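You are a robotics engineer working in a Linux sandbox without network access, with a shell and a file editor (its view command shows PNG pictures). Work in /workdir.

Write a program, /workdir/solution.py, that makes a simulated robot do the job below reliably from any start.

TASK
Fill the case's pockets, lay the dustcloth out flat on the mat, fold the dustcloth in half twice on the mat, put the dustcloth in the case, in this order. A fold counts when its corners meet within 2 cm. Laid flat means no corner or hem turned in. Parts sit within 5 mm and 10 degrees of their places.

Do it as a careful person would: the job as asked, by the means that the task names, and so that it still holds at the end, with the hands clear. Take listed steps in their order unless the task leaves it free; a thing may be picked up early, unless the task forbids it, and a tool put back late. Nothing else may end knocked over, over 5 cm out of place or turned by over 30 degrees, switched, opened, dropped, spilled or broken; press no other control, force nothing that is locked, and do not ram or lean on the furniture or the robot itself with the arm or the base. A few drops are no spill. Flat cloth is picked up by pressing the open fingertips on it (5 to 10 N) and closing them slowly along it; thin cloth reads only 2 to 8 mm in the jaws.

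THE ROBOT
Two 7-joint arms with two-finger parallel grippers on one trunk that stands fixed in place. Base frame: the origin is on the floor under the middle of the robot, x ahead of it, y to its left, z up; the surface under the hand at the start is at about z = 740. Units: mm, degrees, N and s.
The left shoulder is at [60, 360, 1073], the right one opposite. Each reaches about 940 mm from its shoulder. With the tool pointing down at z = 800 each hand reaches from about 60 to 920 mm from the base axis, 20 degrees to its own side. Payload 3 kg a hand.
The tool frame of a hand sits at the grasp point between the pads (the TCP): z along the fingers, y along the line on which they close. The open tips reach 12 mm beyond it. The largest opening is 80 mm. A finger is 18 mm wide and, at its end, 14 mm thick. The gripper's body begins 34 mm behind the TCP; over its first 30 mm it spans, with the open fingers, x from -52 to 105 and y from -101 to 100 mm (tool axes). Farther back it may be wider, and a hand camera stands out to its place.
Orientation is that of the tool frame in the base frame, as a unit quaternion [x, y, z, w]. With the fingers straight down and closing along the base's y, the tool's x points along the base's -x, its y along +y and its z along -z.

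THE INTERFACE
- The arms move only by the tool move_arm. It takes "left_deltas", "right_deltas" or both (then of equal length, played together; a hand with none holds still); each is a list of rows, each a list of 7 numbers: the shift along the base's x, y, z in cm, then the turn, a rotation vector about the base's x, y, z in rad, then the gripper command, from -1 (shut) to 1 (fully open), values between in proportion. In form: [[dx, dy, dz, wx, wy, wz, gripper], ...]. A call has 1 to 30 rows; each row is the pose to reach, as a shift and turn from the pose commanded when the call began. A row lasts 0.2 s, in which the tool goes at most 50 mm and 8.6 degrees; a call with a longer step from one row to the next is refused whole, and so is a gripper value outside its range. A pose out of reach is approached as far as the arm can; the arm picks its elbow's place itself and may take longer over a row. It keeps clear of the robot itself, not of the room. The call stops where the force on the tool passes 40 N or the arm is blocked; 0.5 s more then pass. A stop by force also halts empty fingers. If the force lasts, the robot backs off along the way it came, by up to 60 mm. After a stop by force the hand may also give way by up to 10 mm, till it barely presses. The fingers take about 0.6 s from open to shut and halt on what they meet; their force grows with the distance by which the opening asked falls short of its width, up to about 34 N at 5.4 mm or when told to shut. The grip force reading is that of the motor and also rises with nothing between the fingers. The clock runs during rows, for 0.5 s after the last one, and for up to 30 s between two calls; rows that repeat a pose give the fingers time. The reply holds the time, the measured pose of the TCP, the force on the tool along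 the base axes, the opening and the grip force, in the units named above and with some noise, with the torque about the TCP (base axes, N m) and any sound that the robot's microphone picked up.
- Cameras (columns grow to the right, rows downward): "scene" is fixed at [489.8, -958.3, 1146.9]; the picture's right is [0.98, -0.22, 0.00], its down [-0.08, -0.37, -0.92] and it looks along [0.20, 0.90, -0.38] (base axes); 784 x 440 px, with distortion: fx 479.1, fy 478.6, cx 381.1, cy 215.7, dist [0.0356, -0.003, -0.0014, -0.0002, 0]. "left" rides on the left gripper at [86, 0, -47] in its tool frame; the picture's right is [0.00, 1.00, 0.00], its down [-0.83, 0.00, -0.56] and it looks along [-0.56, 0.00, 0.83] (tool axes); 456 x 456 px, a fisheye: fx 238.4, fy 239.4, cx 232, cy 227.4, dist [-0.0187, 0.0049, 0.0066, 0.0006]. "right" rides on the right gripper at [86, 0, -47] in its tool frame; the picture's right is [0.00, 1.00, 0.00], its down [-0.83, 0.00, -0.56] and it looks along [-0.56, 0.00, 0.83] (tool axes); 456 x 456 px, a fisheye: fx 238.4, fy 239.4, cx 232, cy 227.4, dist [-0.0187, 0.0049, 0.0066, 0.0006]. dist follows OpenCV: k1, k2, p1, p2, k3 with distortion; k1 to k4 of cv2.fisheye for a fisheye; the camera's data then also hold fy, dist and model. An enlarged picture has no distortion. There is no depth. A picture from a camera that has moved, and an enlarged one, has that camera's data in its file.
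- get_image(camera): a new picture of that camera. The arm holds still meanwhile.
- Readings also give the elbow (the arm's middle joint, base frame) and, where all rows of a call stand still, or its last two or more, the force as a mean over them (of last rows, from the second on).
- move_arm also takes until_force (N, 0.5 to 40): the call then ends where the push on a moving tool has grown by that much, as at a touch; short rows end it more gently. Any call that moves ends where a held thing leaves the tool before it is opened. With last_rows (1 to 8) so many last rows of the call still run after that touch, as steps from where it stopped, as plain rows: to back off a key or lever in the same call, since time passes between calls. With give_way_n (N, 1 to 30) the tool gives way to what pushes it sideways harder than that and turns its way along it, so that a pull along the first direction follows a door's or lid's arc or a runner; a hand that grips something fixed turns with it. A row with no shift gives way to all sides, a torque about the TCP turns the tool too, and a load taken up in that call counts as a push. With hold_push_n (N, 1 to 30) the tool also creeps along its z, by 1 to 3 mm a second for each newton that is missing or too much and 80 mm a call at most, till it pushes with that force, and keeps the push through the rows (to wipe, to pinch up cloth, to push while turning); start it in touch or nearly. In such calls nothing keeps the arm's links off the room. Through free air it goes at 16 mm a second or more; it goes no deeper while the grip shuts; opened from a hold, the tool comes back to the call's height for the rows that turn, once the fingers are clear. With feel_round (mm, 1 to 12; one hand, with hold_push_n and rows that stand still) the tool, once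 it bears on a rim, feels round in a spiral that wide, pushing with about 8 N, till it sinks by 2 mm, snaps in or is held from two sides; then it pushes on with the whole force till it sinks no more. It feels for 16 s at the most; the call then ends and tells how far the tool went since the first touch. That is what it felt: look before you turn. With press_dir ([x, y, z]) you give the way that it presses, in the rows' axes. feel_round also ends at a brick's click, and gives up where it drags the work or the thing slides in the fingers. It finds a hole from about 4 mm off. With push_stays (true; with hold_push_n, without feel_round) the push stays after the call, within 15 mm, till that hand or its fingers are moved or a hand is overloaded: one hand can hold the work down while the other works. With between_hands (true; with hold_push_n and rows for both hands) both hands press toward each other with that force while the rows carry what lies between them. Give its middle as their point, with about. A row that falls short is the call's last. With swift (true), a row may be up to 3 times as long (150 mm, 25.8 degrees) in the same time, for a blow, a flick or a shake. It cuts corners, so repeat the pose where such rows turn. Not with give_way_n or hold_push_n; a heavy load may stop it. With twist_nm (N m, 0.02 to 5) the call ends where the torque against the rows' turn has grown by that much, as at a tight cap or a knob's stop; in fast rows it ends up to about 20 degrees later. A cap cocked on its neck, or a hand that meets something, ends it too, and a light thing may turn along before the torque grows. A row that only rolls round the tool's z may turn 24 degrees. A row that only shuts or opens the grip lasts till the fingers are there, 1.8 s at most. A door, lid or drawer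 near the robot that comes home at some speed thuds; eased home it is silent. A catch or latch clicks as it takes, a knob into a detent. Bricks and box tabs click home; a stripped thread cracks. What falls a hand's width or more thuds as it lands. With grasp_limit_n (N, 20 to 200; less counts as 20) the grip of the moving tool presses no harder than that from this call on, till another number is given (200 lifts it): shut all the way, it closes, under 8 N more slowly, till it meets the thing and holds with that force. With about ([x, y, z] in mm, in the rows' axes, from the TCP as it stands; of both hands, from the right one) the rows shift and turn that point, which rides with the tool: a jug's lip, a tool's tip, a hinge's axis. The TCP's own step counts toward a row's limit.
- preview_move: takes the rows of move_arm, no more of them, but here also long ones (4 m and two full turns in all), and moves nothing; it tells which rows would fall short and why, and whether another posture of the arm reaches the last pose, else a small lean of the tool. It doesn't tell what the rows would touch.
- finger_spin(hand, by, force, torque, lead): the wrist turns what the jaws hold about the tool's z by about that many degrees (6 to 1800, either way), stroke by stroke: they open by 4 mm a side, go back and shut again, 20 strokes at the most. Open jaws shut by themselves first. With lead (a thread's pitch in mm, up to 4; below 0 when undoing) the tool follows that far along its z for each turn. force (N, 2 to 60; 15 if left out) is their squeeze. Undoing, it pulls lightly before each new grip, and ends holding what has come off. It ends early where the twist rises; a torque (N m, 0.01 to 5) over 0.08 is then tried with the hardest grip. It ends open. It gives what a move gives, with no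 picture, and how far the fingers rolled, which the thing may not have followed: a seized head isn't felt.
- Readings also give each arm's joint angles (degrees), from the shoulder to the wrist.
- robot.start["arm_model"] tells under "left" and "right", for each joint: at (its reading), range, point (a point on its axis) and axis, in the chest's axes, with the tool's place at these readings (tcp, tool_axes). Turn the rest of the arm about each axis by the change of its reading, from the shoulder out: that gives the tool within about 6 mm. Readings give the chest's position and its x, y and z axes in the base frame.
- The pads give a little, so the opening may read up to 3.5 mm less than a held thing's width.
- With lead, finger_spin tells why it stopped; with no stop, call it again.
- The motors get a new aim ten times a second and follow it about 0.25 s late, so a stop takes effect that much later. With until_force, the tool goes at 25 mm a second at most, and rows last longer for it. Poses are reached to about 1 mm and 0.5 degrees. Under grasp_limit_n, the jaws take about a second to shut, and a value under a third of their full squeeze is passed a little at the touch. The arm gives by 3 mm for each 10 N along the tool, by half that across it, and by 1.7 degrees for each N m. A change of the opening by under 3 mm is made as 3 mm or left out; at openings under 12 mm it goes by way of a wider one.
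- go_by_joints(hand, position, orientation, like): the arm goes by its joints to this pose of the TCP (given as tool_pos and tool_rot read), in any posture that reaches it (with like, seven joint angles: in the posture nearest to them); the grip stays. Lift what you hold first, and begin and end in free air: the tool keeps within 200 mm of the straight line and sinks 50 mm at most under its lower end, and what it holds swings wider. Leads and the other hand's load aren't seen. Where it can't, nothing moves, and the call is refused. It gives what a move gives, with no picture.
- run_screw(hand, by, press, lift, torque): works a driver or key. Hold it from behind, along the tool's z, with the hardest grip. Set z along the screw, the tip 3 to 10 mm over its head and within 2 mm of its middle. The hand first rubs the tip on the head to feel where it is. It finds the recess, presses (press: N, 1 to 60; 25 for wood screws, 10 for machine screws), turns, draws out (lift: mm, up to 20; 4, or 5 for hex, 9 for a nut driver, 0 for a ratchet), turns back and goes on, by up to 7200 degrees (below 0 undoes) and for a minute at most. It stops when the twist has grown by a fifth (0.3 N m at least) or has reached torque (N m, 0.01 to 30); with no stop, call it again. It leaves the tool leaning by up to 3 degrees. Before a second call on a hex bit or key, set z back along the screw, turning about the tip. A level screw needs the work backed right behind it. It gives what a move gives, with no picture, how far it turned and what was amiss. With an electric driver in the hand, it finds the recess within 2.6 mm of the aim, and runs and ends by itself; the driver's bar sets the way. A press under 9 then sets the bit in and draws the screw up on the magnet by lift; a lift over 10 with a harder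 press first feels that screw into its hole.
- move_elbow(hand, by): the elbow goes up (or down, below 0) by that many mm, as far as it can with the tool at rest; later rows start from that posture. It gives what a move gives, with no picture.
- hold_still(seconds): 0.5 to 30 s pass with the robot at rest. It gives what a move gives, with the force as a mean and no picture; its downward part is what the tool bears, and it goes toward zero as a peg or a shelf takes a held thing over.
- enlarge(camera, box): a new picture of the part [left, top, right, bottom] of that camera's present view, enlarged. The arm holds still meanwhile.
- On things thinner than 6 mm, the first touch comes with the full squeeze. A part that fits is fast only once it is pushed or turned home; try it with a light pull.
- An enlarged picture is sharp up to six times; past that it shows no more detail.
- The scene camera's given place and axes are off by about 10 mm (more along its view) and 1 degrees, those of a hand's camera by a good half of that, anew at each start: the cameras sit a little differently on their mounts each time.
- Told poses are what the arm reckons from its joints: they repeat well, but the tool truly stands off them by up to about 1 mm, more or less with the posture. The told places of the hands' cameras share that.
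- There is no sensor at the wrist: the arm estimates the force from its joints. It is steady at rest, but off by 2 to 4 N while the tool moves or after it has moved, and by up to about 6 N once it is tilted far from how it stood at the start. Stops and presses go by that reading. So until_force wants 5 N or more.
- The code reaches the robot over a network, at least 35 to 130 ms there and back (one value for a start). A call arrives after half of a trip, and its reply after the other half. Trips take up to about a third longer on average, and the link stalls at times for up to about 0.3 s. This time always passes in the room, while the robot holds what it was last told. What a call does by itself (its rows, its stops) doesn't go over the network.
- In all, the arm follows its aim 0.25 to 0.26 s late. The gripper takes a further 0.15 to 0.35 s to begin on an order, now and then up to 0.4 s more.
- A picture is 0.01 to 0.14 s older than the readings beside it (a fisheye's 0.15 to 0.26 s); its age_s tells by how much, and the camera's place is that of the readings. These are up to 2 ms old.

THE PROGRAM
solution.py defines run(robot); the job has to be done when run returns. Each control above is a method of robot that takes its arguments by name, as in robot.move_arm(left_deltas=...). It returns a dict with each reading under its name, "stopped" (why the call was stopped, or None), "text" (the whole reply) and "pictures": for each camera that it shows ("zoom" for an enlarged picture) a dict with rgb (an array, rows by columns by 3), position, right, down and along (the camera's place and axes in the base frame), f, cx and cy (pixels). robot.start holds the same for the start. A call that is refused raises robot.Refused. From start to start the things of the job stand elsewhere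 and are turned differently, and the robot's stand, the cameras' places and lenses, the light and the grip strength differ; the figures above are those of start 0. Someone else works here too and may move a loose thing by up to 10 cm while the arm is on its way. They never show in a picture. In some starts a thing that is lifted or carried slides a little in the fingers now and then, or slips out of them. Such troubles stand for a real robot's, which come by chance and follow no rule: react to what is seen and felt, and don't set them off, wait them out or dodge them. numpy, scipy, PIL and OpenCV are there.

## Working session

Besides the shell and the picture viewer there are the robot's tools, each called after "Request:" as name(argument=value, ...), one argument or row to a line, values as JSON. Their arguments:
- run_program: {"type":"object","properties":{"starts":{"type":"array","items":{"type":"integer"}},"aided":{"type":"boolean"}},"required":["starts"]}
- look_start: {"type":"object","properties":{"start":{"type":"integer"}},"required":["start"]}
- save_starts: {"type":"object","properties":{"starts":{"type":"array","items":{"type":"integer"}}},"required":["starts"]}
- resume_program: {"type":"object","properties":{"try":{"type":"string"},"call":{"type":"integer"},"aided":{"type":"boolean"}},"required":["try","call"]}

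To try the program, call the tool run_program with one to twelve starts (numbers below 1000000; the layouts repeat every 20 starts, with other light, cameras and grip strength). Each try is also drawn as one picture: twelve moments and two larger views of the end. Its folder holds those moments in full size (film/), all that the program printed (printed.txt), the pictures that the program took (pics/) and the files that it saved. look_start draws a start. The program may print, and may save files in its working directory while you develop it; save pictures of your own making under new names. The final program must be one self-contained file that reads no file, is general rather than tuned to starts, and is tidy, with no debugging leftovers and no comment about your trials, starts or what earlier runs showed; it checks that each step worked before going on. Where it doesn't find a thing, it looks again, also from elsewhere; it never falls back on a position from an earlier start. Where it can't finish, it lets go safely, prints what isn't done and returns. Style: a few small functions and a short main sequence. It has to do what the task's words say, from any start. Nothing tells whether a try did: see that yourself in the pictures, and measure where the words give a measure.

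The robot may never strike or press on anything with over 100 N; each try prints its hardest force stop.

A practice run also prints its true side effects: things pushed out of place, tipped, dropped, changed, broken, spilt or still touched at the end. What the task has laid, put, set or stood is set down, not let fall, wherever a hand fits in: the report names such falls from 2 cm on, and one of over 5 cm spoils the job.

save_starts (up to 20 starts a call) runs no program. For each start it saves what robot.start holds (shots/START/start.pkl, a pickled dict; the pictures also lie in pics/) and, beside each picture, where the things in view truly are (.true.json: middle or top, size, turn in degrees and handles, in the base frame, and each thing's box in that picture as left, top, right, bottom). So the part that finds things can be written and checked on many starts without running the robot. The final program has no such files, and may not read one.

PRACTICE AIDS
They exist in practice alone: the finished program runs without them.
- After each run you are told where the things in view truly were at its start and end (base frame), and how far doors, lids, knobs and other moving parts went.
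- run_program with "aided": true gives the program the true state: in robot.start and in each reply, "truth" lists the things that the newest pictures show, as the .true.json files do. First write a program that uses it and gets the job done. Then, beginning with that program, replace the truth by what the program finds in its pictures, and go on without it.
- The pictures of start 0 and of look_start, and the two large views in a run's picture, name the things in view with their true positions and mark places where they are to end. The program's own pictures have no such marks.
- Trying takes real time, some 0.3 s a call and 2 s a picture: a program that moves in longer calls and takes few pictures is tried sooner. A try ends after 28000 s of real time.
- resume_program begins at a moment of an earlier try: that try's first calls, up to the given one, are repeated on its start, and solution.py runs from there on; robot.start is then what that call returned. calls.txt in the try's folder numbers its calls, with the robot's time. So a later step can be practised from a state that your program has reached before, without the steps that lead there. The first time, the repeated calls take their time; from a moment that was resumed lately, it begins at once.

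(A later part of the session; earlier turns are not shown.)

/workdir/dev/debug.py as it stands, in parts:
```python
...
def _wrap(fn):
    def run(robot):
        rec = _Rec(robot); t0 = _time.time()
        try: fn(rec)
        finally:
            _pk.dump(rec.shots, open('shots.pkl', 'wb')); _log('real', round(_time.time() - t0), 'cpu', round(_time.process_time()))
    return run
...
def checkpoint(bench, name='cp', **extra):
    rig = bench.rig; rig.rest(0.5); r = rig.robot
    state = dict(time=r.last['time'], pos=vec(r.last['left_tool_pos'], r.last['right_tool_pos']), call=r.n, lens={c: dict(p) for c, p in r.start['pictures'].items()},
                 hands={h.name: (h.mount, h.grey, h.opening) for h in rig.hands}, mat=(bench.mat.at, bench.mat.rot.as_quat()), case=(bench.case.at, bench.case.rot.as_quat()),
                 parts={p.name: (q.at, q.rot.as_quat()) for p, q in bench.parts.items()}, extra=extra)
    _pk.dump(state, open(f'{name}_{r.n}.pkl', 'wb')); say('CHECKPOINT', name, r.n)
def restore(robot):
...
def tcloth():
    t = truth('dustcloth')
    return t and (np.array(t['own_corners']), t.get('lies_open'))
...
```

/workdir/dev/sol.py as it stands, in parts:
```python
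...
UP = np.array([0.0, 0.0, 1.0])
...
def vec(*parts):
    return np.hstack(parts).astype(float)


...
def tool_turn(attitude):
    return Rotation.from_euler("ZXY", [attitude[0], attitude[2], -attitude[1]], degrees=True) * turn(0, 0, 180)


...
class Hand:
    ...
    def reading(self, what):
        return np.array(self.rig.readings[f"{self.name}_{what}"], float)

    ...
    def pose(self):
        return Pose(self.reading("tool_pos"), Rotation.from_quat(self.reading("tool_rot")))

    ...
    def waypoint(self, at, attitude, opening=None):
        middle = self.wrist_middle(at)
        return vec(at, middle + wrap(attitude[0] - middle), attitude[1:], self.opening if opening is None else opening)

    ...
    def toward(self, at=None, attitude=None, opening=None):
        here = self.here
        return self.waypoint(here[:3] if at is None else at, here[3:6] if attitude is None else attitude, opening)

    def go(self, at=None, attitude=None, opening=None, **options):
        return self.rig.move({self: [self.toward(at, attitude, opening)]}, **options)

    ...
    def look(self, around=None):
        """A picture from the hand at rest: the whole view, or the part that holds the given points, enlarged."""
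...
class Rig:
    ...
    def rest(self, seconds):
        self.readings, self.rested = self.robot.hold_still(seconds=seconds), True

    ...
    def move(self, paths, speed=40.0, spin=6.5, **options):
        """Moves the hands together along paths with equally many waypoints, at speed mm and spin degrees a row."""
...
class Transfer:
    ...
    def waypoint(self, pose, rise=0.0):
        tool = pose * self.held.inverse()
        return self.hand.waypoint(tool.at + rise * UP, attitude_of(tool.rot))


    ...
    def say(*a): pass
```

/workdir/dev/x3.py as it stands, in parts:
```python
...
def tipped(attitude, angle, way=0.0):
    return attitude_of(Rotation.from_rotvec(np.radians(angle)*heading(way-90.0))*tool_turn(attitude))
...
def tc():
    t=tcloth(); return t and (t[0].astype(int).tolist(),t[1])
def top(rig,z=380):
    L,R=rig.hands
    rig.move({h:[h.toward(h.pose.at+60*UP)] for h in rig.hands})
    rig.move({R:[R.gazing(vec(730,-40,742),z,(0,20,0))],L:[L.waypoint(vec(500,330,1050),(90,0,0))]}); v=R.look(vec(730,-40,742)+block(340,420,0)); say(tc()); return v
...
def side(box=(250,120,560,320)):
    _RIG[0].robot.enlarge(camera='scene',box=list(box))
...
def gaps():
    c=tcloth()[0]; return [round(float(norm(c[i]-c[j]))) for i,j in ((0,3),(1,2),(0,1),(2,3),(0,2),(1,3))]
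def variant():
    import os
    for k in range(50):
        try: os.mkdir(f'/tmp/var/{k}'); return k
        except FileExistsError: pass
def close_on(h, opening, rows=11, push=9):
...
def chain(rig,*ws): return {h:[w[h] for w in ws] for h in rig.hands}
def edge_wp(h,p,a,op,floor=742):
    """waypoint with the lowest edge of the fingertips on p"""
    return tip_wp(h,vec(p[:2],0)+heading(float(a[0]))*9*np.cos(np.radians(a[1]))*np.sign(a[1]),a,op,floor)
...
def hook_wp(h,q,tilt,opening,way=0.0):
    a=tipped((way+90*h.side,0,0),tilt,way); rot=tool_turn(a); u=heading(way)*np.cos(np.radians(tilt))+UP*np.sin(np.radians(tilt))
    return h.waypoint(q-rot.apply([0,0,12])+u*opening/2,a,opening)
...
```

```bash
cd /workdir && cat dev/xp.py; cat dev/debug.py; cat dev/build.py
```

```text
MAX_CALLS, MAX_REAL = 200, 700
def tipped(attitude, angle, way=0.0):
    return attitude_of(Rotation.from_rotvec(np.radians(angle)*heading(way-90.0))*tool_turn(attitude))
def tip_wp(hand, point, attitude, opening, floor=742):
    rot=tool_turn(attitude); tip=rot.apply([0,0,12]); low=rot.apply(lattice([-9,9],[-opening/2-14,opening/2+14],[12]))[:,2].min()
    return hand.waypoint(vec(point[:2]-tip[:2],floor+0.6-low),attitude,opening)
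def pinch(hand, point, attitude, opening=30, press=2.0, rows=10, push=7, floor=742, last=0):
    rig=hand.rig; h=hand
    w=tip_wp(hand,point,attitude,opening,floor)
    far=norm(h.pose.at[:2]-w[:2])>10
    rig.move({h:[vec(w[:2],max(h.pose.at[2],w[2]+(60 if far else 12)),w[3:]),w+vec(0,0,12,0,0,0,0)]})
    h.go(w[:3]-4*UP,w[3:6],until_force=5,speed=1.5); z=h.pose.at[2]
    h.go(h.pose.at-press*UP,speed=0.7); f=h.reading('contact_force')[2]; t=rig.readings['time']
    try: rig.play({h:[h.toward(h.pose.at+vec(0.05*(k%2+1),0,0),opening=o) for k,o in enumerate([*np.linspace(opening,last,rows),0,0,0])]},**(dict(hold_push_n=push,press_dir=[0,0,-1]) if push else {}))
    except Mishap: say('MISHAP')
    t=rig.readings['time']-t; z1=h.pose.at[2]; f1=h.reading('contact_force')[2]; h.go(h.pose.at+8*UP,speed=4)
    say('pinch',h.name,point[:2],vec(attitude),(opening,press,rows,push,last),'touch',z-w[2],f,'end',z1-w[2],f1,'dt',t,'WIDTH',h.reading('width'))
    return h.reading('width')>0.6
def tc():
    t=tcloth(); return t and (t[0].astype(int).tolist(),t[1])
def top(rig,z=380):
    L,R=rig.hands
    rig.move({h:[h.toward(h.pose.at+60*UP)] for h in rig.hands})
    rig.move({R:[R.gazing(vec(730,-40,742),z,(0,20,0))],L:[L.waypoint(vec(500,330,1050),(90,0,0))]}); v=R.look(vec(730,-40,742)+block(340,420,0)); say(tc()); return v
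def release(rig,hands,away=None,opening=30):
    rig.move({h:[h.toward(opening=opening)]*2+[h.toward(h.pose.at+40*UP+(away[h] if away else 0),opening=opening)] for h in hands},speed=10)
def side(box=(250,120,560,320)):
    _RIG[0].robot.enlarge(camera='scene',box=list(box))
def touch(hand, point, attitude, opening, floor=742, press=0.0):
    w=tip_wp(hand,point,attitude,opening,floor)
    hand.rig.move({hand:[vec(w[:2],max(hand.pose.at[2],w[2]+60),w[3:]),w+vec(0,0,10,0,0,0,0)]})
    hand.go(w[:3]-4*UP,w[3:6],until_force=5,speed=1.5)
    return hand.pose.at[2]-w[2]
def lean_for(hand, point, facing):
    for lean in range(0,50,5):
        a=tipped((facing,0,0),lean,bearing(point-hand.shoulder))
        if hand.overreach(vec(point[:2],800),a)<-5: break
    return a

def both_up(rig):
    rig.move({h:[h.toward(vec(h.pose.at[:2],max(h.pose.at[2],900))),h.waypoint(vec(650,-50+200*h.side,900),(60*h.side,0,0))] for h in rig.hands})
def lean0(hand, point, facing):
    for lean in range(0,50,3):
        if hand.overreach(vec(point[:2],790),(facing,lean,0))<0: break
    return (facing,lean,0)
def hem_pinch(h, corner, along, inward, facing=None, opening=30, side=8, inset=8, lean=None, **k):
    p=vec(corner[:2],742)+heading(float(along))*(opening/2+side)+heading(float(inward))*inset
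    f=inward+180 if facing is None else facing
    a=lean0(h,p,f) if lean is None else (f,lean,0)
    return pinch(h,p,a,opening,rows=int(opening/3.7),**k)
def unpinch(rig,hands,opening=34,slide=None,push=4):
    rows={h:[h.toward()]*3+[h.toward(h.pose.at+(slide[h]*k/8 if slide else 0)+vec(0.05*(k%2),0,0),opening=opening*k/8) for k in range(1,9)] for h in hands}
    try: rig.play({h:r+[r[-1]]*2 for h,r in rows.items()},hold_push_n=push,press_dir=[0,0,-1])
    except Mishap as m: say(m)
    say('unpinched',*[vec(h.pose.at,h.reading('contact_force'),h.reading('width')) for h in hands])
def tpinch(h, p, a, opening, rows=10, push=7, twist=0, undo=True, pic=False):
    rig=h.rig; w=tip_wp(h,p,a,opening)
    rig.move({h:[vec(w[:2],max(h.pose.at[2],w[2]+25),w[3:]),w+vec(0,0,6,0,0,0,0)]})
    t0=rig.readings['time']
    try:
        rig.play({h:[w+vec(0,0,z,0,0,0,0) for z in (4,2.5,1,0,-0.5)]})
        f0=h.reading('contact_force')[2]
        for n in range(4):
            op=min(opening,h.reading('width'))
            try:
                rig.play({h:[h.toward(opening=op)]*(3 if n==0 else 0)+[h.toward(h.pose.at+vec(0.05*(k%2+1),0,0),opening=o) for o,k in zip([*np.arange(op,0,-opening/rows),0,0],range(99))]},hold_push_n=push,press_dir=[0,0,-1]); break
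            except Mishap as m:
                if 'left the tool' not in str(m): raise
    except Mishap: say('MISHAP'); f0=0
    f1=h.reading('contact_force')[2]; z=h.pose.at[2]; t=rig.readings['time']-t0; w0=h.reading('width')
    try: h.go(h.pose.at+14*UP,speed=5)
    except Mishap: pass
    wd=h.reading('width')
    say('pinch',h.name,p[:2],vec(a),'open',opening,'rows',rows,'push',push,'twist',twist,'f',f0,f1,'z',z-w[2],'dt',t,'WIDTH',w0,wd)
    if pic: h.look()
    if undo and wd>0.6:
        h.go(vec(h.pose.at[:2],z+1),speed=5); unpinch(rig,[h],opening+4); h.go(h.pose.at+10*UP,speed=5)
    return wd>0.6
def hem(h, corner, along, inward, facing=None, side=7, inset=7, lean=None):
    for op,push in ((44,9),(52,10),(60,10)):
        p=vec(corner[:2],742)+heading(float(along))*(op/2+side)+heading(float(inward))*inset
        f=inward+180 if facing is None else facing
        a=lean0(h,p,f) if lean is None else (f,lean,0)
        p=p+heading(float(f))*9*np.sign(a[1])*(abs(a[1])>5)*0.5
        h.rig.move({h:[h.toward(vec(p[:2],max(790,h.pose.at[2])),a,op)]})
        if tpinch(h,p,a,op,op//4,push,undo=False): return True
    raise Trouble('no pinch')
def spread(rig, most=60, force=5):
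    L,R=rig.hands; d=unit(L.pose.at-R.pose.at)
    rig.move({h:[h.toward(h.pose.at+h.side*d*most)] for h in rig.hands},speed=2,until_force=force)
    rig.rest(0.5); say('spread',norm(L.pose.at-R.pose.at),L.reading('contact_force'),R.reading('contact_force'))
    return norm(L.pose.at-R.pose.at)
def gaps():
    c=tcloth()[0]; return [round(float(norm(c[i]-c[j]))) for i,j in ((0,3),(1,2),(0,1),(2,3),(0,2),(1,3))]
def variant():
    import os
    for k in range(50):
        try: os.mkdir(f'/tmp/var/{k}'); return k
        except FileExistsError: pass
def close_on(h, opening, rows=11, push=9):
    rig=h.rig; t0=rig.readings['time']
    try:
        for n in range(4):
            op=min(opening,h.reading('width'))
            try:
                rig.play({h:[h.toward(opening=op)]*(3 if n==0 else 0)+[h.toward(h.pose.at+vec(0.05*(k%2+1),0,0),opening=o) for o,k in zip([*np.arange(op,0,-opening/rows),0,0],range(99))]},**(dict(hold_push_n=push,press_dir=[0,0,-1]) if push else {})); break
            except Mishap as m:
                if 'left the tool' not in str(m): raise
    except Mishap as m: say('MISHAP',m)
    w0=h.reading('width'); z=h.pose.at[2]
    try: h.go(h.pose.at+14*UP,speed=5)
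    except Mishap: pass
    say('closed',h.name,'z',z,'dt',rig.readings['time']-t0,'WIDTH',w0,h.reading('width'))
    return h.reading('width')>0.6
def pin(h, p, a, tries=((44,9),(52,10),(60,10)), pic=False):
    for op,push in tries:
        w=tip_wp(h,vec(p[:2],0),a,op)
        assert h.overreach(w[:3],w[3:6])<6, h.overreach(w[:3],w[3:6])
        h.rig.move({h:[vec(w[:2],max(h.pose.at[2],w[2]+25),w[3:]),w+vec(0,0,7,0,0,0,0)]})
        h.go(w[:3]-0.5*UP,speed=1.5)
        if pic: h.look()
        if close_on(h,op,op//4,push): return True
    raise Trouble('no pinch')
def pair(rig, mid, phi, span, tip=0, way=0, leanL=0, leanR=0):
    L,R=rig.hands; u=heading(float(phi))
    return {L:L.waypoint(mid+u*span/2,tipped((phi,leanL,0),tip,way)),R:R.waypoint(mid-u*span/2,tipped((phi+180,leanR,0),tip,way))}
def chain(rig,*ws): return {h:[w[h] for w in ws] for h in rig.hands}
def edge_wp(h,p,a,op,floor=742):
    """waypoint with the lowest edge of the fingertips on p"""
    return tip_wp(h,vec(p[:2],0)+heading(float(a[0]))*9*np.cos(np.radians(a[1]))*np.sign(a[1]),a,op,floor)
def close_both(rig,hands,opening,push=9,step=4):
    t0=rig.readings['time']
    for n in range(5):
        op=min(opening,max(h.reading('width') for h in hands))
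        try:
            rig.play({h:[h.toward(opening=min(op,h.reading('width')))]*(3 if n==0 else 0)+[h.toward(h.pose.at+vec(0.05*(k%2+1),0,0),opening=min(o,h.reading('width'))) for o,k in zip([*np.arange(op,0,-step),0,0],range(99))] for h in hands},hold_push_n=push,press_dir=[0,0,-1]); break
        except Mishap as m:
            if 'left the tool' not in str(m): raise
    w0=[h.reading('width') for h in hands]
    try: rig.move({h:[h.toward(h.pose.at+14*UP,opening=0)] for h in hands},speed=5)
    except Mishap: pass
    say('closed dt',rig.readings['time']-t0,'WIDTH',vec(*w0),vec(*[h.reading('width') for h in hands]))
def over_look(h,p,facing,half=60):
    a=(facing,15,0); h.rig.move({h:[h.waypoint(vec(p[:2],742+150)-tool_turn(a).apply(LENS),a,44)]}); return h.look(vec(p[:2],742)+block(2*half,2*half,0))
from scipy.signal import find_peaks
def hem_at(v,N,n):
    u=heading(bearing(n)+90); s=np.arange(-20,20,0.25); out=[]
    for lo,hi in ((22,36),(-36,-22)):
        prof=v.sample(vec(N[:2],743)+s[:,None,None]*n+np.linspace(lo,hi,15)[None,:,None]*u).astype(float).mean(1)
        edge=s[np.argmax(prof[:,0]>(prof[0,0]+prof[-1,0])/2)]
        pk,_=find_peaks(-prof[:,2]/prof[:,0],prominence=0.08)
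        st=[x for x in s[pk] if x>edge+2.5]
        out.append((edge,max(st)-edge-5))
    return np.array(out)
def bite(h,p,way,opening=50,inside=32,push=8,share=1.0):
    """across a crease at p; way points into the cloth"""
    rig=h.rig; n=heading(float(way)); a=(way-90,0,0); w=tip_wp(h,vec(p[:2],0)+n*(inside-opening/2),a,opening,744)
    rig.move({h:[w+vec(0,0,70,0,0,0,0),w+vec(0,0,12,0,0,0,0)]}); h.go(w[:3],speed=1.5); h.look()
    for k in range(5):
        op=min(opening,h.reading('width')); at=h.pose.at
        try:
            rig.play({h:[h.toward(opening=op)]*(3 if k==0 else 0)+[h.toward(at+share*n*(op-o)/2,opening=o) for o in [*np.arange(op,0,-4),0,0]]},hold_push_n=push,press_dir=[0,0,-1]); break
        except Mishap as m:
            if 'left the tool' not in str(m): raise
    say('bite',h.reading('width'),h.pose.at-w[:3],tc(),gaps()); h.look()
def stroke(h,p,a,shift,opening=44,floor=742,push=4):
    w=tip_wp(h,vec(p[:2],0),a,opening,floor)
    h.rig.move({h:[vec(w[:2],max(h.pose.at[2],w[2]+70),w[3:]),w+vec(0,0,12,0,0,0,0)]})
    h.go(w[:3]+0.5*UP,speed=1.5); h.look(); h.rig.move({h:[h.toward()]*3+[h.toward(h.pose.at+shift)]},speed=3,hold_push_n=push,press_dir=[0,0,-1]); say('stroke',h.pose.at-w[:3],tc(),gaps())
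    h.go(h.pose.at+60*UP,speed=15)
def hook_wp(h,q,tilt,opening,way=0.0):
    a=tipped((way+90*h.side,0,0),tilt,way); rot=tool_turn(a); u=heading(way)*np.cos(np.radians(tilt))+UP*np.sin(np.radians(tilt))
    return h.waypoint(q-rot.apply([0,0,12])+u*opening/2,a,opening)
def preview(paths):
    rig=_RIG[0]; d={}
    for h,pts in paths.items():
        pose=h.pose; d[h.name+'_deltas']=[vec((p[:3]-pose.at)/10,(tool_turn(p[3:6])*pose.rot.inv()).as_rotvec(),np.clip(2*p[6]/80-1,-1,1)).tolist() for p in pts]
    return rig.robot._r.preview_move(**d)['text']


# ======== DEV RECORDER
import pickle as _pk, time as _time
def _log(*a):
    with open('log.txt', 'a') as f: print(*a, file=f)
MAX_CALLS, MAX_REAL, VERBOSE = 900, 1500, 70
class _Rec:
    def __init__(s, robot):
        s._r = robot; s.start = robot.start; s.Refused = robot.Refused; s.shots = []; s.last = robot.start; s.n = 0; s.count = 0; s.t0 = _time.time(); s.tag = ''; s.truth = robot.start.get('truth')
    def __getattr__(s, name):
        f = getattr(s._r, name)
        def g(**k):
            if s.count > MAX_CALLS or _time.time() - s.t0 > MAX_REAL: raise SystemExit('dev limit')
            s.count += 1
            r = f(**k); s.n += 1
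            if 'left_tool_pos' in r: s.last = r
            if r.get('truth'): s.truth = r['truth']
            if r.get('stopped') and 'as was asked' not in r['stopped']: _log('   [stop]', s.n, r['stopped'][:int(VERBOSE)], r.get('left_contact_force'), r.get('right_contact_force'))
            if 'sound' in r.get('text', '') or 'short' in r.get('text', ''): _log('   [text]', s.n, [l[:10]+l[-75:] for l in r['text'].split('\n') if 'sound' in l or 'short' in l])
            for c, p in r.get('pictures', {}).items():
                p = dict(p); p['cam'] = k.get('camera'); p['tag'] = f'c{s.n} {s.tag}'; p['truth'] = r.get('truth'); p['call'] = s.n
                p['read'] = {a: b for a, b in s.last.items() if a not in ('pictures', 'text', 'arm_model', 'truth')}
                p['mount'] = getattr(_RIG[0], k.get('camera'), None).mount.copy() if _RIG and k.get('camera') in ('left', 'right') else None
                s.shots.append(p)
            return r
        return g
_RIG = []
_rig_init = Rig.__init__
def _init(self, robot):
    _rig_init(self, robot); _RIG[:] = [self]
Rig.__init__ = _init
def say(*a):
    r = _RIG[0].robot
    _log(f"[{r.n} t{r.last['time']}]", *[np.round(x, 1) if isinstance(x, (np.ndarray, float)) else x for x in a])
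def truth(name):
    for t in _RIG[0].robot.truth or []:
        if t['name'] == name: return t
np.set_printoptions(suppress=True, linewidth=200)
def _wrap(fn):
    def run(robot):
        rec = _Rec(robot); t0 = _time.time()
        try: fn(rec)
        finally:
            _pk.dump(rec.shots, open('shots.pkl', 'wb')); _log('real', round(_time.time() - t0), 'cpu', round(_time.process_time()))
    return run
import glob as _glob
def checkpoint(bench, name='cp', **extra):
    rig = bench.rig; rig.rest(0.5); r = rig.robot
    state = dict(time=r.last['time'], pos=vec(r.last['left_tool_pos'], r.last['right_tool_pos']), call=r.n, lens={c: dict(p) for c, p in r.start['pictures'].items()},
                 hands={h.name: (h.mount, h.grey, h.opening) for h in rig.hands}, mat=(bench.mat.at, bench.mat.rot.as_quat()), case=(bench.case.at, bench.case.rot.as_quat()),
                 parts={p.name: (q.at, q.rot.as_quat()) for p, q in bench.parts.items()}, extra=extra)
    _pk.dump(state, open(f'{name}_{r.n}.pkl', 'wb')); say('CHECKPOINT', name, r.n)
def restore(robot):
    best = None
    for f in _glob.glob('/workdir/runs/*/cp*.pkl'):
        s = _pk.load(open(f, 'rb'))
        d = abs(s['time'] - robot.start['time']) + norm(s['pos'] - vec(robot.start['left_tool_pos'], robot.start['right_tool_pos']))
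        if best is None or d < best[0]: best = d, s, f
    d, s, f = best; _log('restored', f, d)
    robot.start = dict(robot.start, pictures=s['lens']); robot.n = s['call']
    bench = Bench(Rig(robot)); P = lambda a: Pose(a[0], Rotation.from_quat(a[1]))
    for h in bench.rig.hands: h.mount, h.grey, h.opening = s['hands'][h.name]
    bench.mat, bench.case = P(s['mat']), P(s['case'])
    bench.parts = {p: P(s['parts'][p.name]) for p in PARTS if p.name in s['parts']}
    bench.extra = s['extra']
    return bench
def tcloth():
    t = truth('dustcloth')
    return t and (np.array(t['own_corners']), t.get('lies_open'))
def scene():
    _RIG[0].robot.get_image(camera='scene')
import sys,glob,re
src=''.join(open(f).read().rstrip('\n')+'\n\n\n' for f in sorted(glob.glob('/workdir/dev/src/*.py'))).rstrip('\n')+'\n'
open('/workdir/dev/sol.py','w').write(src+'\n\nif "say" not in globals():\n    def say(*a): pass\n')
if len(sys.argv)>1 and sys.argv[1]=='final':
    src=re.sub(r'^ *say\(.*\n','',src,flags=re.M)
else:
    src+=open('/workdir/dev/debug.py').read()
    if len(sys.argv)>1: src+='\n'+open(sys.argv[1]).read()
    src+='\nrun = _wrap(run)\n'
compile(src,'solution.py','exec')
open('/workdir/solution.py','w').write(src)
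```

```bash
cd /workdir && for n in 075 077 078 079 080; do d=$(ls -d runs/${n}_* | head -1); echo "=== $d"; awk '/^def run\(robot\)/{c++} c>=1' $d/solution.py | awk '/^def preview/{f=1} f' | tail -n +6 | head -40; cat $d/log.txt | cut -c1-260 | head -30; done; nproc
```

```text
=== runs/075_start4
restored /workdir/runs/037_start4/cpx_496.pkl 0.2645751311064655
[496 t860.7] variant 0
[496 t860.7] [789.8 133.6 914.4  90.   -0.   -0.3   0. ] [ 790.6 -203.3  915.4  -90.     0.2    0.1    0. ] ([[788, 145, 773], [786, -203, 770], [796, -205, 772], [799, 141, 774]], 0.07)
[498 t867.3] ([[487, 130, 746], [482, -222, 746], [495, -220, 743], [497, 126, 746]], 0.09) [11, 13, 352, 346, 350, 348]
[499 t872.5] ([[554, 132, 746], [548, -220, 745], [547, -220, 741], [551, 130, 746]], 0.49) [4, 4, 352, 350, 352, 350]
[504 t884.0] ([[556, 131, 747], [547, -221, 745], [546, -221, 741], [552, 129, 746]], 0.51)
[504 t884.0] [5, 4, 352, 350, 352, 350]
[505 t885.1] CHECKPOINT cpx 505
[511 t900.3] closed right z 756.2 dt 5.8 WIDTH 2.0 2.0
[513 t901.4] ([[537, 108, 741], [530, -199, 745], [547, -221, 741], [552, 127, 747]], 0.5) [25, 28, 307, 348, 329, 327]
[516 t904.1] ([[520, 88, 741], [511, -170, 735], [547, -220, 741], [552, 127, 747]], 0.49) [51, 62, 258, 347, 309, 300]
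real 61 cpu 2
=== runs/077_start4
restored /workdir/runs/037_start4/cpx_496.pkl 0.2645751311064655
[496 t860.7] variant 0
[498 t867.2] ([[477, 129, 741], [473, -222, 741], [486, -220, 738], [487, 126, 741]], 0.07) [10, 13, 351, 346, 349, 348]
[499 t871.8] ([[514, 132, 740], [507, -219, 733], [511, -220, 725], [522, 128, 726]], 0.47) [17, 9, 351, 348, 352, 347]
[504 t882.7] ([[515, 131, 741], [509, -221, 729], [515, -221, 722], [522, 127, 726]], 0.49)
[504 t882.7] [17, 9, 352, 348, 353, 348]
[506 t883.9] CHECKPOINT cpx 506
[513 t896.1] edge [539.5 -46.3 707. ] [-1.5 -2.4  0.8] ([[515, 131, 741], [509, -221, 729], [515, -221, 722], [522, 127, 726]], 0.49)
   [stop] 517 stopped in row 7 (left hand): the force on the tool passed its limit a [-0.9, -1.7, 0.1] [2.5, -2.8, -0.2]
real 41 cpu 1
=== runs/078_start4
restored /workdir/runs/077_start4/cpx_506.pkl 0.31622776601677505
[506 t883.9] variant 0
[511 t894.8] edge [529.8 -45.8 726.6] [-0.6 -1.4 -0.2] ([[514, 129, 740], [509, -219, 729], [514, -220, 722], [521, 126, 726]], 0.47)
[517 t901.0] width 2.3 ([[514, 128, 741], [507, -218, 731], [512, -220, 724], [518, 125, 727]], 0.49) [15, 9, 346, 345, 348, 343]
[521 t903.3] CHECKPOINT cpx 521
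[521 t903.3] 0 every row is in reach
[521 t903.3] -9 every row is in reach
[521 t903.3] -18 every row is in reach
real 32 cpu 1
=== runs/079_start4
restored /workdir/runs/078_start4/cpx_521.pkl 0.3316624790355061
[521 t903.3] variant 0
[527 t918.6] closed right z 757.0 dt 10.4 WIDTH 2.0 2.0
[529 t919.7] ([[525, 123, 742], [521, -214, 743], [519, -219, 736], [520, 124, 731]], 0.46) [12, 9, 337, 343, 342, 338]
[529 t919.7] [526.8 -46.5 745.4] [626.7 -47.  754.5] 99.9
[532 t925.2] ([[532, -27, 807], [537, -71, 811], [532, -63, 804], [539, -34, 801]], 0.1) [12, 12, 44, 30, 36, 38] [ 2.4 -1.1 -0.1] [-2.4 -2.2 -0.6]
[533 t926.4] CHECKPOINT cpx 533
[535 t931.5] ([[550, 128, 809], [566, 97, 787], [558, 103, 786], [556, 123, 799]], 0.1) [13, 10, 41, 24, 35, 30]
[536 t938.1] ([[554, 40, 747], [557, 11, 742], [551, 22, 747], [560, 28, 749]], 0.24) [14, 13, 30, 11, 18, 19]
   [stop] 540 stopped in row 8 (left hand): the arm was blocked (forearm on somethin [-0.1, -1.5, 0.9] [1.5, -2.9, -0.3]
real 83 cpu 1
=== runs/080_start4
restored /workdir/runs/079_start4/cpx_533.pkl 0.26457513110638226
[533 t926.4] variant 0 [-12.7  31.8  60.2 118.6 -96.6  49.4  19.3] [ 272.1  334.  1319.9]
[535 t931.2] ([[566, -200, 797], [571, -238, 808], [564, -228, 803], [571, -206, 792]], 0.1) [9, 13, 40, 26, 29, 36]
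   [stop] 537 stopped in row 14 (left hand): the arm was blocked (forearm on somethi [1.7, -1.0, 0.0] [0.4, 1.9, -2.1]
real 28 cpu 1
2
```

```bash
cd /workdir && ls runs/080_start4 runs/079_start4; tail -5 runs/080_start4/calls.txt | cut -c1-400; for n in 075 077 078 079 080; do d=$(ls -d runs/${n}_* | head -1); echo "=== $d"; awk '/^def run\(robot\)/{c++} c>=1' $d/solution.py | tac | awk '/^def run/{print; exit} {print}' | tac | cut -c1-330; done
```

```text
runs/079_start4:
calls.txt
cpx_533.pkl
film
film.png
log.txt
pics
printed.txt
shots.pkl
solution.py

runs/080_start4:
calls.txt
film
film.png
log.txt
printed.txt
shots.pkl
solution.py
533 926.4 s hold_still
534 929.6 s move_arm
535 931.2 s hold_still
536 935.2 s move_arm
537 938.5 s move_arm
=== runs/075_start4
def run(robot):
    bench=restore(robot); rig=bench.rig; L,R=rig.hands; v=variant(); say('variant',v)
    say(L.here,R.here,tc()); span=norm(L.pose.at-R.pose.at); y0=-50
    P=lambda x,z,tip: pair(rig,vec(x,y0,z),90,span,tip,180,0,0)
    rig.move(chain(rig,P(520,925,20),P(500,885,28)),speed=14,spin=4); rig.rest(0.5); say(tc(),gaps())
    rig.move(chain(rig,P(640,785,22),P(683,765,26)),speed=10,spin=3); say(tc(),gaps())
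    rig.move({h:[h.toward(opening=20)]*2+[h.toward(h.pose.at+[25,0,15],opening=20),h.toward(h.pose.at+[25,40*h.side,80],opening=20)] for h in rig.hands},speed=10)
    top(rig); say(gaps()); checkpoint(bench,'cpx')
    c=tcloth()[0]; N=c.mean(0)
    w=tip_wp(R,vec(N[0]+12,N[1],0),(180,0,0),44,740.5)
    rig.move({R:[w+vec(0,0,60,0,0,0,0),w+vec(0,0,8,0,0,0,0)]}); R.go(w[:3],speed=1.5); R.look()
    close_on(R,44); R.look(); say(tc(),gaps())
    R.go(R.pose.at+50*UP,speed=10); R.look(); say(tc(),gaps())

run = _wrap(run)
=== runs/077_start4
def run(robot):
    bench=restore(robot); rig=bench.rig; L,R=rig.hands; v=variant(); say('variant',v)
    span=norm(L.pose.at-R.pose.at); y0=-50
    P=lambda x,z,tip: pair(rig,vec(x,y0,z),90,span,tip,180,0,0)
    rig.move(chain(rig,P(520,925,20),P(490,880,28)),speed=14,spin=4); rig.rest(0.5); say(tc(),gaps())
    rig.move(chain(rig,P(600,785,22),P(643,765,26)),speed=10,spin=3); say(tc(),gaps())
    rig.move({h:[h.toward(opening=20)]*2+[h.toward(h.pose.at+[25,0,15],opening=20),h.toward(h.pose.at+[25,40*h.side,80],opening=20)] for h in rig.hands},speed=10)
    top(rig); say(gaps()); side((150,150,450,350)); checkpoint(bench,'cpx')
    c=tcloth()[0]; y=c[:,1].mean()
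    H=lambda x,z,op=70,t=55: hook_wp(L,vec(x,y,z),t,op)
    rig.move({L:[H(470,850),H(480,740)]},speed=30); L.look()
    rig.move({L:[H(485,708),H(515,708)]},speed=15); L.look()
    rig.move({L:[H(540,708)]},speed=1.5,until_force=6); q=L.pose([0,0,12])-35*vec(np.cos(np.radians(55)),0,np.sin(np.radians(55))); say('edge',q,L.reading('contact_force'),tc()); L.look(); side((150,150,450,350))
    x=q[0]-3
    rig.move({L:[H(x,708),H(x,744)]},speed=5); L.look()
    rig.move({L:[H(x,744,o) for o in (60,50,40,30,20,10,0,0,0)]}); say('width',L.reading('width'),tc(),gaps()); L.look(); side((150,150,450,350))
    checkpoint(bench,'cpx',y=y)
    for lean in (0,-9,-18):
        w=edge_wp(R,vec(640,y,0),(0,lean,0),44); say(lean,preview({R:[w+vec(0,0,60,0,0,0,0),w]})[:300])

run = _wrap(run)
=== runs/078_start4
def run(robot):
    bench=restore(robot); rig=bench.rig; L,R=rig.hands; v=variant(); say('variant',v)
    c=tcloth()[0]; y=c[:,1].mean()
    H=lambda x,z,op=70,t=55: hook_wp(L,vec(x,y,z),t,op)
    rig.move({L:[H(470,850),H(480,740)]},speed=30)
    rig.move({L:[H(485,708),H(521,708),H(521,726)]},speed=10); L.look()
    rig.move({L:[H(540,726)]},speed=1.5,until_force=6); q=L.pose([0,0,12])-35*vec(np.cos(np.radians(55)),0,np.sin(np.radians(55))); say('edge',q,L.reading('contact_force'),tc()); L.look()
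    x=q[0]-4
    rig.move({L:[H(x,726),H(x,744)]},speed=5); L.look()
    rig.move({L:[H(x,744,o) for o in (60,50,40,30,20,10,0,0,0)]}); say('width',L.reading('width'),tc(),gaps()); L.look(); side((150,150,450,350))
    checkpoint(bench,'cpx',y=y)
    for lean in (0,-9,-18):
        w=edge_wp(R,vec(640,y,0),(0,lean,0),44); say(lean,preview({R:[w+vec(0,0,60,0,0,0,0),w]})[:300])

run = _wrap(run)
=== runs/079_start4
def run(robot):
    bench=restore(robot); rig=bench.rig; L,R=rig.hands; v=variant(); say('variant',v)
    y=bench.extra['y']; lean=-9
    w=edge_wp(R,vec(636,y,0),(0,lean,0),44)
    rig.move({R:[w+vec(20,0,80,0,0,0,0),w+vec(0,0,7,0,0,0,0)]}); R.go(w[:3]-0.5*UP,speed=1.5); R.look()
    close_on(R,44); R.look(); say(tc(),gaps())
    q=L.pose([0,0,12]); r=R.pose([0,0,12]); span=r[0]-q[0]; say(q,r,span)
    def at(h,p,a): return h.waypoint(p-tool_turn(a).apply([0,0,12]),a,0)
    def P(x,y,z,tilt,tip,tipL=None,more=2,up=13):
        d=vec(0,-np.sin(np.radians(tip)),np.cos(np.radians(tip)))
        return {L:at(L,vec(x,y,z)+up*d,tipped(tipped((90,0,0),tilt,0),tip if tipL is None else tipL,90)),R:at(R,vec(x+span+more,y,z),tipped((0,lean,0),tip,90))}
    rig.move(chain(rig,P(q[0]+10,y,800,55,0),P(q[0]+50,y,940,45,0)),speed=12); rig.rest(0.5); side((200,100,450,350)); say(tc(),gaps(),L.reading('contact_force'),R.reading('contact_force'))
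    checkpoint(bench,'cpx',span=span)
    rig.move(chain(rig,P(595,130,930,40,25)),speed=12,spin=3); rig.rest(1); say(tc(),gaps())
    rig.move(chain(rig,P(595,110,905,40,26),P(595,-50,785,40,20),P(595,-100,765,40,20)),speed=10,spin=3); say(tc(),gaps()); side((200,100,450,350))
    rig.move({h:[h.toward(opening=20)]*2+[h.toward(h.pose.at+d,opening=20) for d in ds] for h,ds in ((L,([-28,0,12],[-60,0,60])),(R,([0,-25,15],[20,-25,80])))},speed=10)
    top(rig); say(gaps()); checkpoint(bench,'cpx')

run = _wrap(run)
=== runs/080_start4
def run(robot):
    bench=restore(robot); rig=bench.rig; L,R=rig.hands; v=variant(); say('variant',v,L.reading('joint angles'),L.reading('elbow'))
    span=bench.extra['span']; lean=-5; tl=[45,62][v]
    def at(h,p,a): return h.waypoint(p-tool_turn(a).apply([0,0,12]),a,0)
    def P(x,y,z,tilt,tip,tipL,slope,more=2,up=13):
        d=vec(0,np.sin(np.radians(slope)),np.cos(np.radians(slope)))
        return {L:at(L,vec(x,y,z)+up*d,tipped(tipped((90,0,0),tilt,0),tipL,-90)),R:at(R,vec(x+span+more,y,z),tipped((0,lean,0),tip,-90))}
    rig.move(chain(rig,P(610,-225,930,40,10,10,0)),speed=14,spin=3); rig.rest(1); say(tc(),gaps())
    rig.move(chain(rig,P(610,-205,905,40,15,20,10),P(610,-50,790,40,15,tl,60),P(610,0,772,40,12,tl,70)),speed=10,spin=3); say(tc(),gaps(),L.reading('joint angles'),L.reading('elbow')); side((200,100,450,350))
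    back=-L.pose.rot.apply(UP)
    rig.move({h:[h.toward(opening=20)]*2+[h.toward(h.pose.at+d,opening=20) for d in ds] for h,ds in ((L,([-28,8,6],[-60,30,60])),(R,([0,25,15],[10,25,80])))},speed=10)
    say(tc(),gaps())
    rig.move({L:[L.waypoint(vec(520,200,900),(90,0,0)),L.waypoint(vec(520,300,1000),(90,0,0))]}); say(L.reading('joint angles'),L.reading('elbow'))
    top(rig); say(gaps()); checkpoint(bench,'cpx')

run = _wrap(run)
```

View /workdir/start0/pics/000_scene.png

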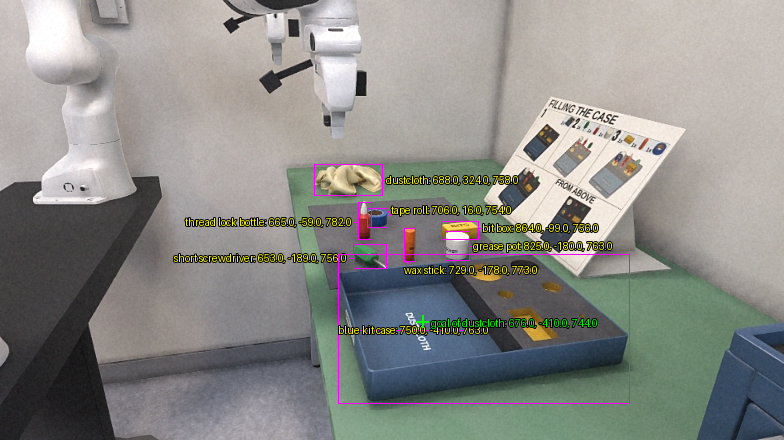

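View /workdir/runs/080_start4/film.png

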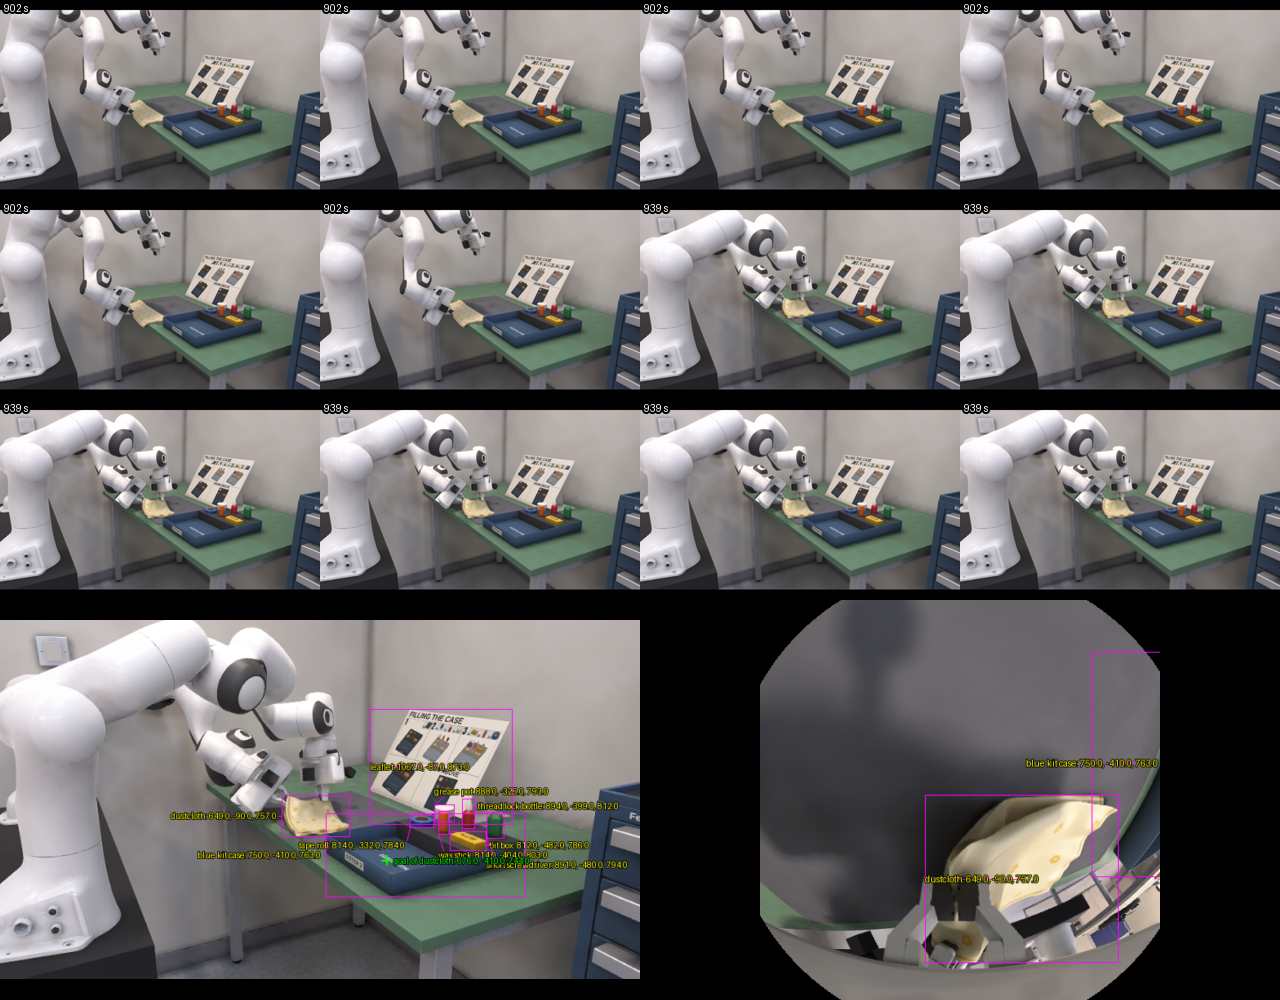

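```bash
cd /workdir && ls shots | head -3; python3 -c "
import pickle,numpy as np
np.set_printoptions(suppress=True,precision=2,linewidth=200)
s=pickle.load(open('shots/4/start.pkl','rb'))
print(s['arm_model']['left'])
"; cat runs/080_start4/printed.txt | tail -20 | cut -c1-300
```

```text
0
1
10
{'at': [6.23, 6.43, 4.53, 123.19, -0.66, 50.38, 11.18], 'range': [[-164.0, 164.0], [-99.0, 99.0], [-164.0, 164.0], [6.0, 174.0], [-164.0, 164.0], [-33.0, 179.0], [-209.0, 119.0]], 'point': [[60.0, 360.0, 0.0], [60.0, 360.0, 0.0], [95.2, 356.2, 314.0], [175.7, 340.8, 304.8], [517.8, 274.3, 123.6], [517.8, 274.3, 123.6], [604.1, 257.3, 16.6]], 'axis': [[0.0, 0.0, -1.0], [0.1086, 0.9941, 0.0], [-0.1113, 0.0122, -0.9937], [0.1863, 0.9825, -0.0088], [-0.7559, 0.149, 0.6374], [0.1934, 0.9811, 0.0], [-0.0002, 0.0001, 1.0]], 'slides': [False, False, False, False, False, False, False], 'tcp': [604.2, 257.3, -83.4], 'tool_axes': [[-1.0, -0.0004, -0.0002], [-0.0004, 1.0, -0.0001], [0.0002, -0.0001, -1.0]]}
Traceback (most recent call last):
  File "solution.py", line 925, in run
    try: fn(rec)
         ~~^^^^^
  File "solution.py", line 1142, in run
    rig.move(chain(rig,P(610,-205,905,40,15,20,10),P(610,-50,790,40,15,tl,60),P(610,0,772,40,12,tl,70)),speed=10,spin=3); say(tc(),gaps(),L.reading('joint angles'),L.reading('elbow')); side((200,100,450,350))
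    ~~~~~~~~^^^^^^^^^^^^^^^^^^^^^^^^^^^^^^^^^^^^^^^^^^^^^^^^^^^^^^^^^^^^^^^^^^^^^^^^^^^^^^^^^^^^^^^^^^^^^^^^^^^^^^^^^^^^
  File "solution.py", line 344, in move
    if not self.play(dict(zip(paths, chunk.swapaxes(0, 1))), **options):
           ~~~~~~~~~^^^^^^^^^^^^^^^^^^^^^^^^^^^^^^^^^^^^^^^^^^^^^^^^^^^
  File "solution.py", line 331, in play
    raise Mishap(stop)
<run_path>.Mishap: stopped in row 14 (left hand): the arm was blocked (forearm on something outside); the commanded pose is now the measured one
```

```bash
cd /workdir
sed -i 's/n=heading(float(way)); a=(way-90,0,0); w=tip_wp/n=heading(float(way)); a=(180,0,0); w=tip_wp/' dev/xp.py
cat dev/xp.py > dev/x3.py; cat >> dev/x3.py <<'EOF'
def run(robot):
    bench=restore(robot); rig=bench.rig; L,R=rig.hands; v=variant(); say('variant',v)
    off,tl=[(3,42),(7,30),(0,50)][v]
    c=tcloth()[0]; y=c[:,1].mean()
    H=lambda x,z,op=70,t=58: hook_wp(R,vec(x,y+off,z),t,op)
    rig.move({R:[H(470,850),H(480,740)]},speed=30)
    rig.move({R:[H(485,708),H(521,708),H(521,726)]},speed=10)
    rig.move({R:[H(540,726)]},speed=1.5,until_force=6); q=R.pose([0,0,12])-35*vec(np.cos(np.radians(58)),0,np.sin(np.radians(58))); say('edge',q,tc())
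    x=q[0]-4
    rig.move({R:[H(x,726),H(x,744)]},speed=5)
    rig.move({R:[H(x,744,o) for o in (60,50,40,30,20,10,0,0,0)]}); say('width',R.reading('width'),tc(),gaps(),R.reading('joint angles'),R.reading('elbow')); R.look()
    lean=-5
    w=edge_wp(L,vec(636,y,0),(0,lean,0),44)
    rig.move({L:[w+vec(20,0,120,0,0,0,0),w+vec(0,0,7,0,0,0,0)]}); L.go(w[:3]-0.5*UP,speed=1.5)
    close_on(L,44); say(tc(),gaps())
    q=R.pose([0,0,12]); r=L.pose([0,0,12]); span=r[0]-q[0]; say(q,r,span)
    def at(h,p,a): return h.waypoint(p-tool_turn(a).apply([0,0,12]),a,0)
    def P(x,y,z,tilt,tip,tipR,slope,more=2,up=13):
        d=vec(0,-np.sin(np.radians(slope)),np.cos(np.radians(slope)))
        return {R:at(R,vec(x,y+off*d[2],z)+up*d,tipped(tipped((-90,0,0),tilt,0),tipR,90)),L:at(L,vec(x+span+more,y,z),tipped((0,lean,0),tip,90))}
    rig.move(chain(rig,P(q[0]+10,y,800,55,0,0,0),P(q[0]+60,y,940,45,0,0,0)),speed=12); rig.rest(0.5); say(tc(),gaps())
    rig.move(chain(rig,P(625,175,930,40,10,10,0)),speed=14,spin=3); rig.rest(1); say(tc(),gaps())
    rig.move(chain(rig,P(625,155,905,40,15,20,10),P(625,0,790,38,12,tl,60),P(625,-45,772,36,8,tl,70)),speed=10,spin=3); say(tc(),gaps(),R.reading('joint angles'),R.reading('elbow')); side((200,100,450,350))
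    rig.move({h:[h.toward(opening=20)]*2+[h.toward(h.pose.at+d,opening=20) for d in ds] for h,ds in ((R,([-28,-8,6],[-60,-30,60])),(L,([0,-25,15],[0,-25,80])))},speed=10)
    rig.move({L:[L.waypoint(vec(600,200,950),(90,0,0))],R:[R.waypoint(vec(520,-200,950),(-90,0,0))]}); say(R.reading('joint angles'),R.reading('elbow'))
    top(rig); say('FOLD2',gaps()); checkpoint(bench,'cpx')

run = _wrap(run)
EOF
sed -i '$d' dev/x3.py; rm -rf /tmp/var; mkdir /tmp/var; python3 dev/build.py dev/x3.py
```

```text
(no output)
```

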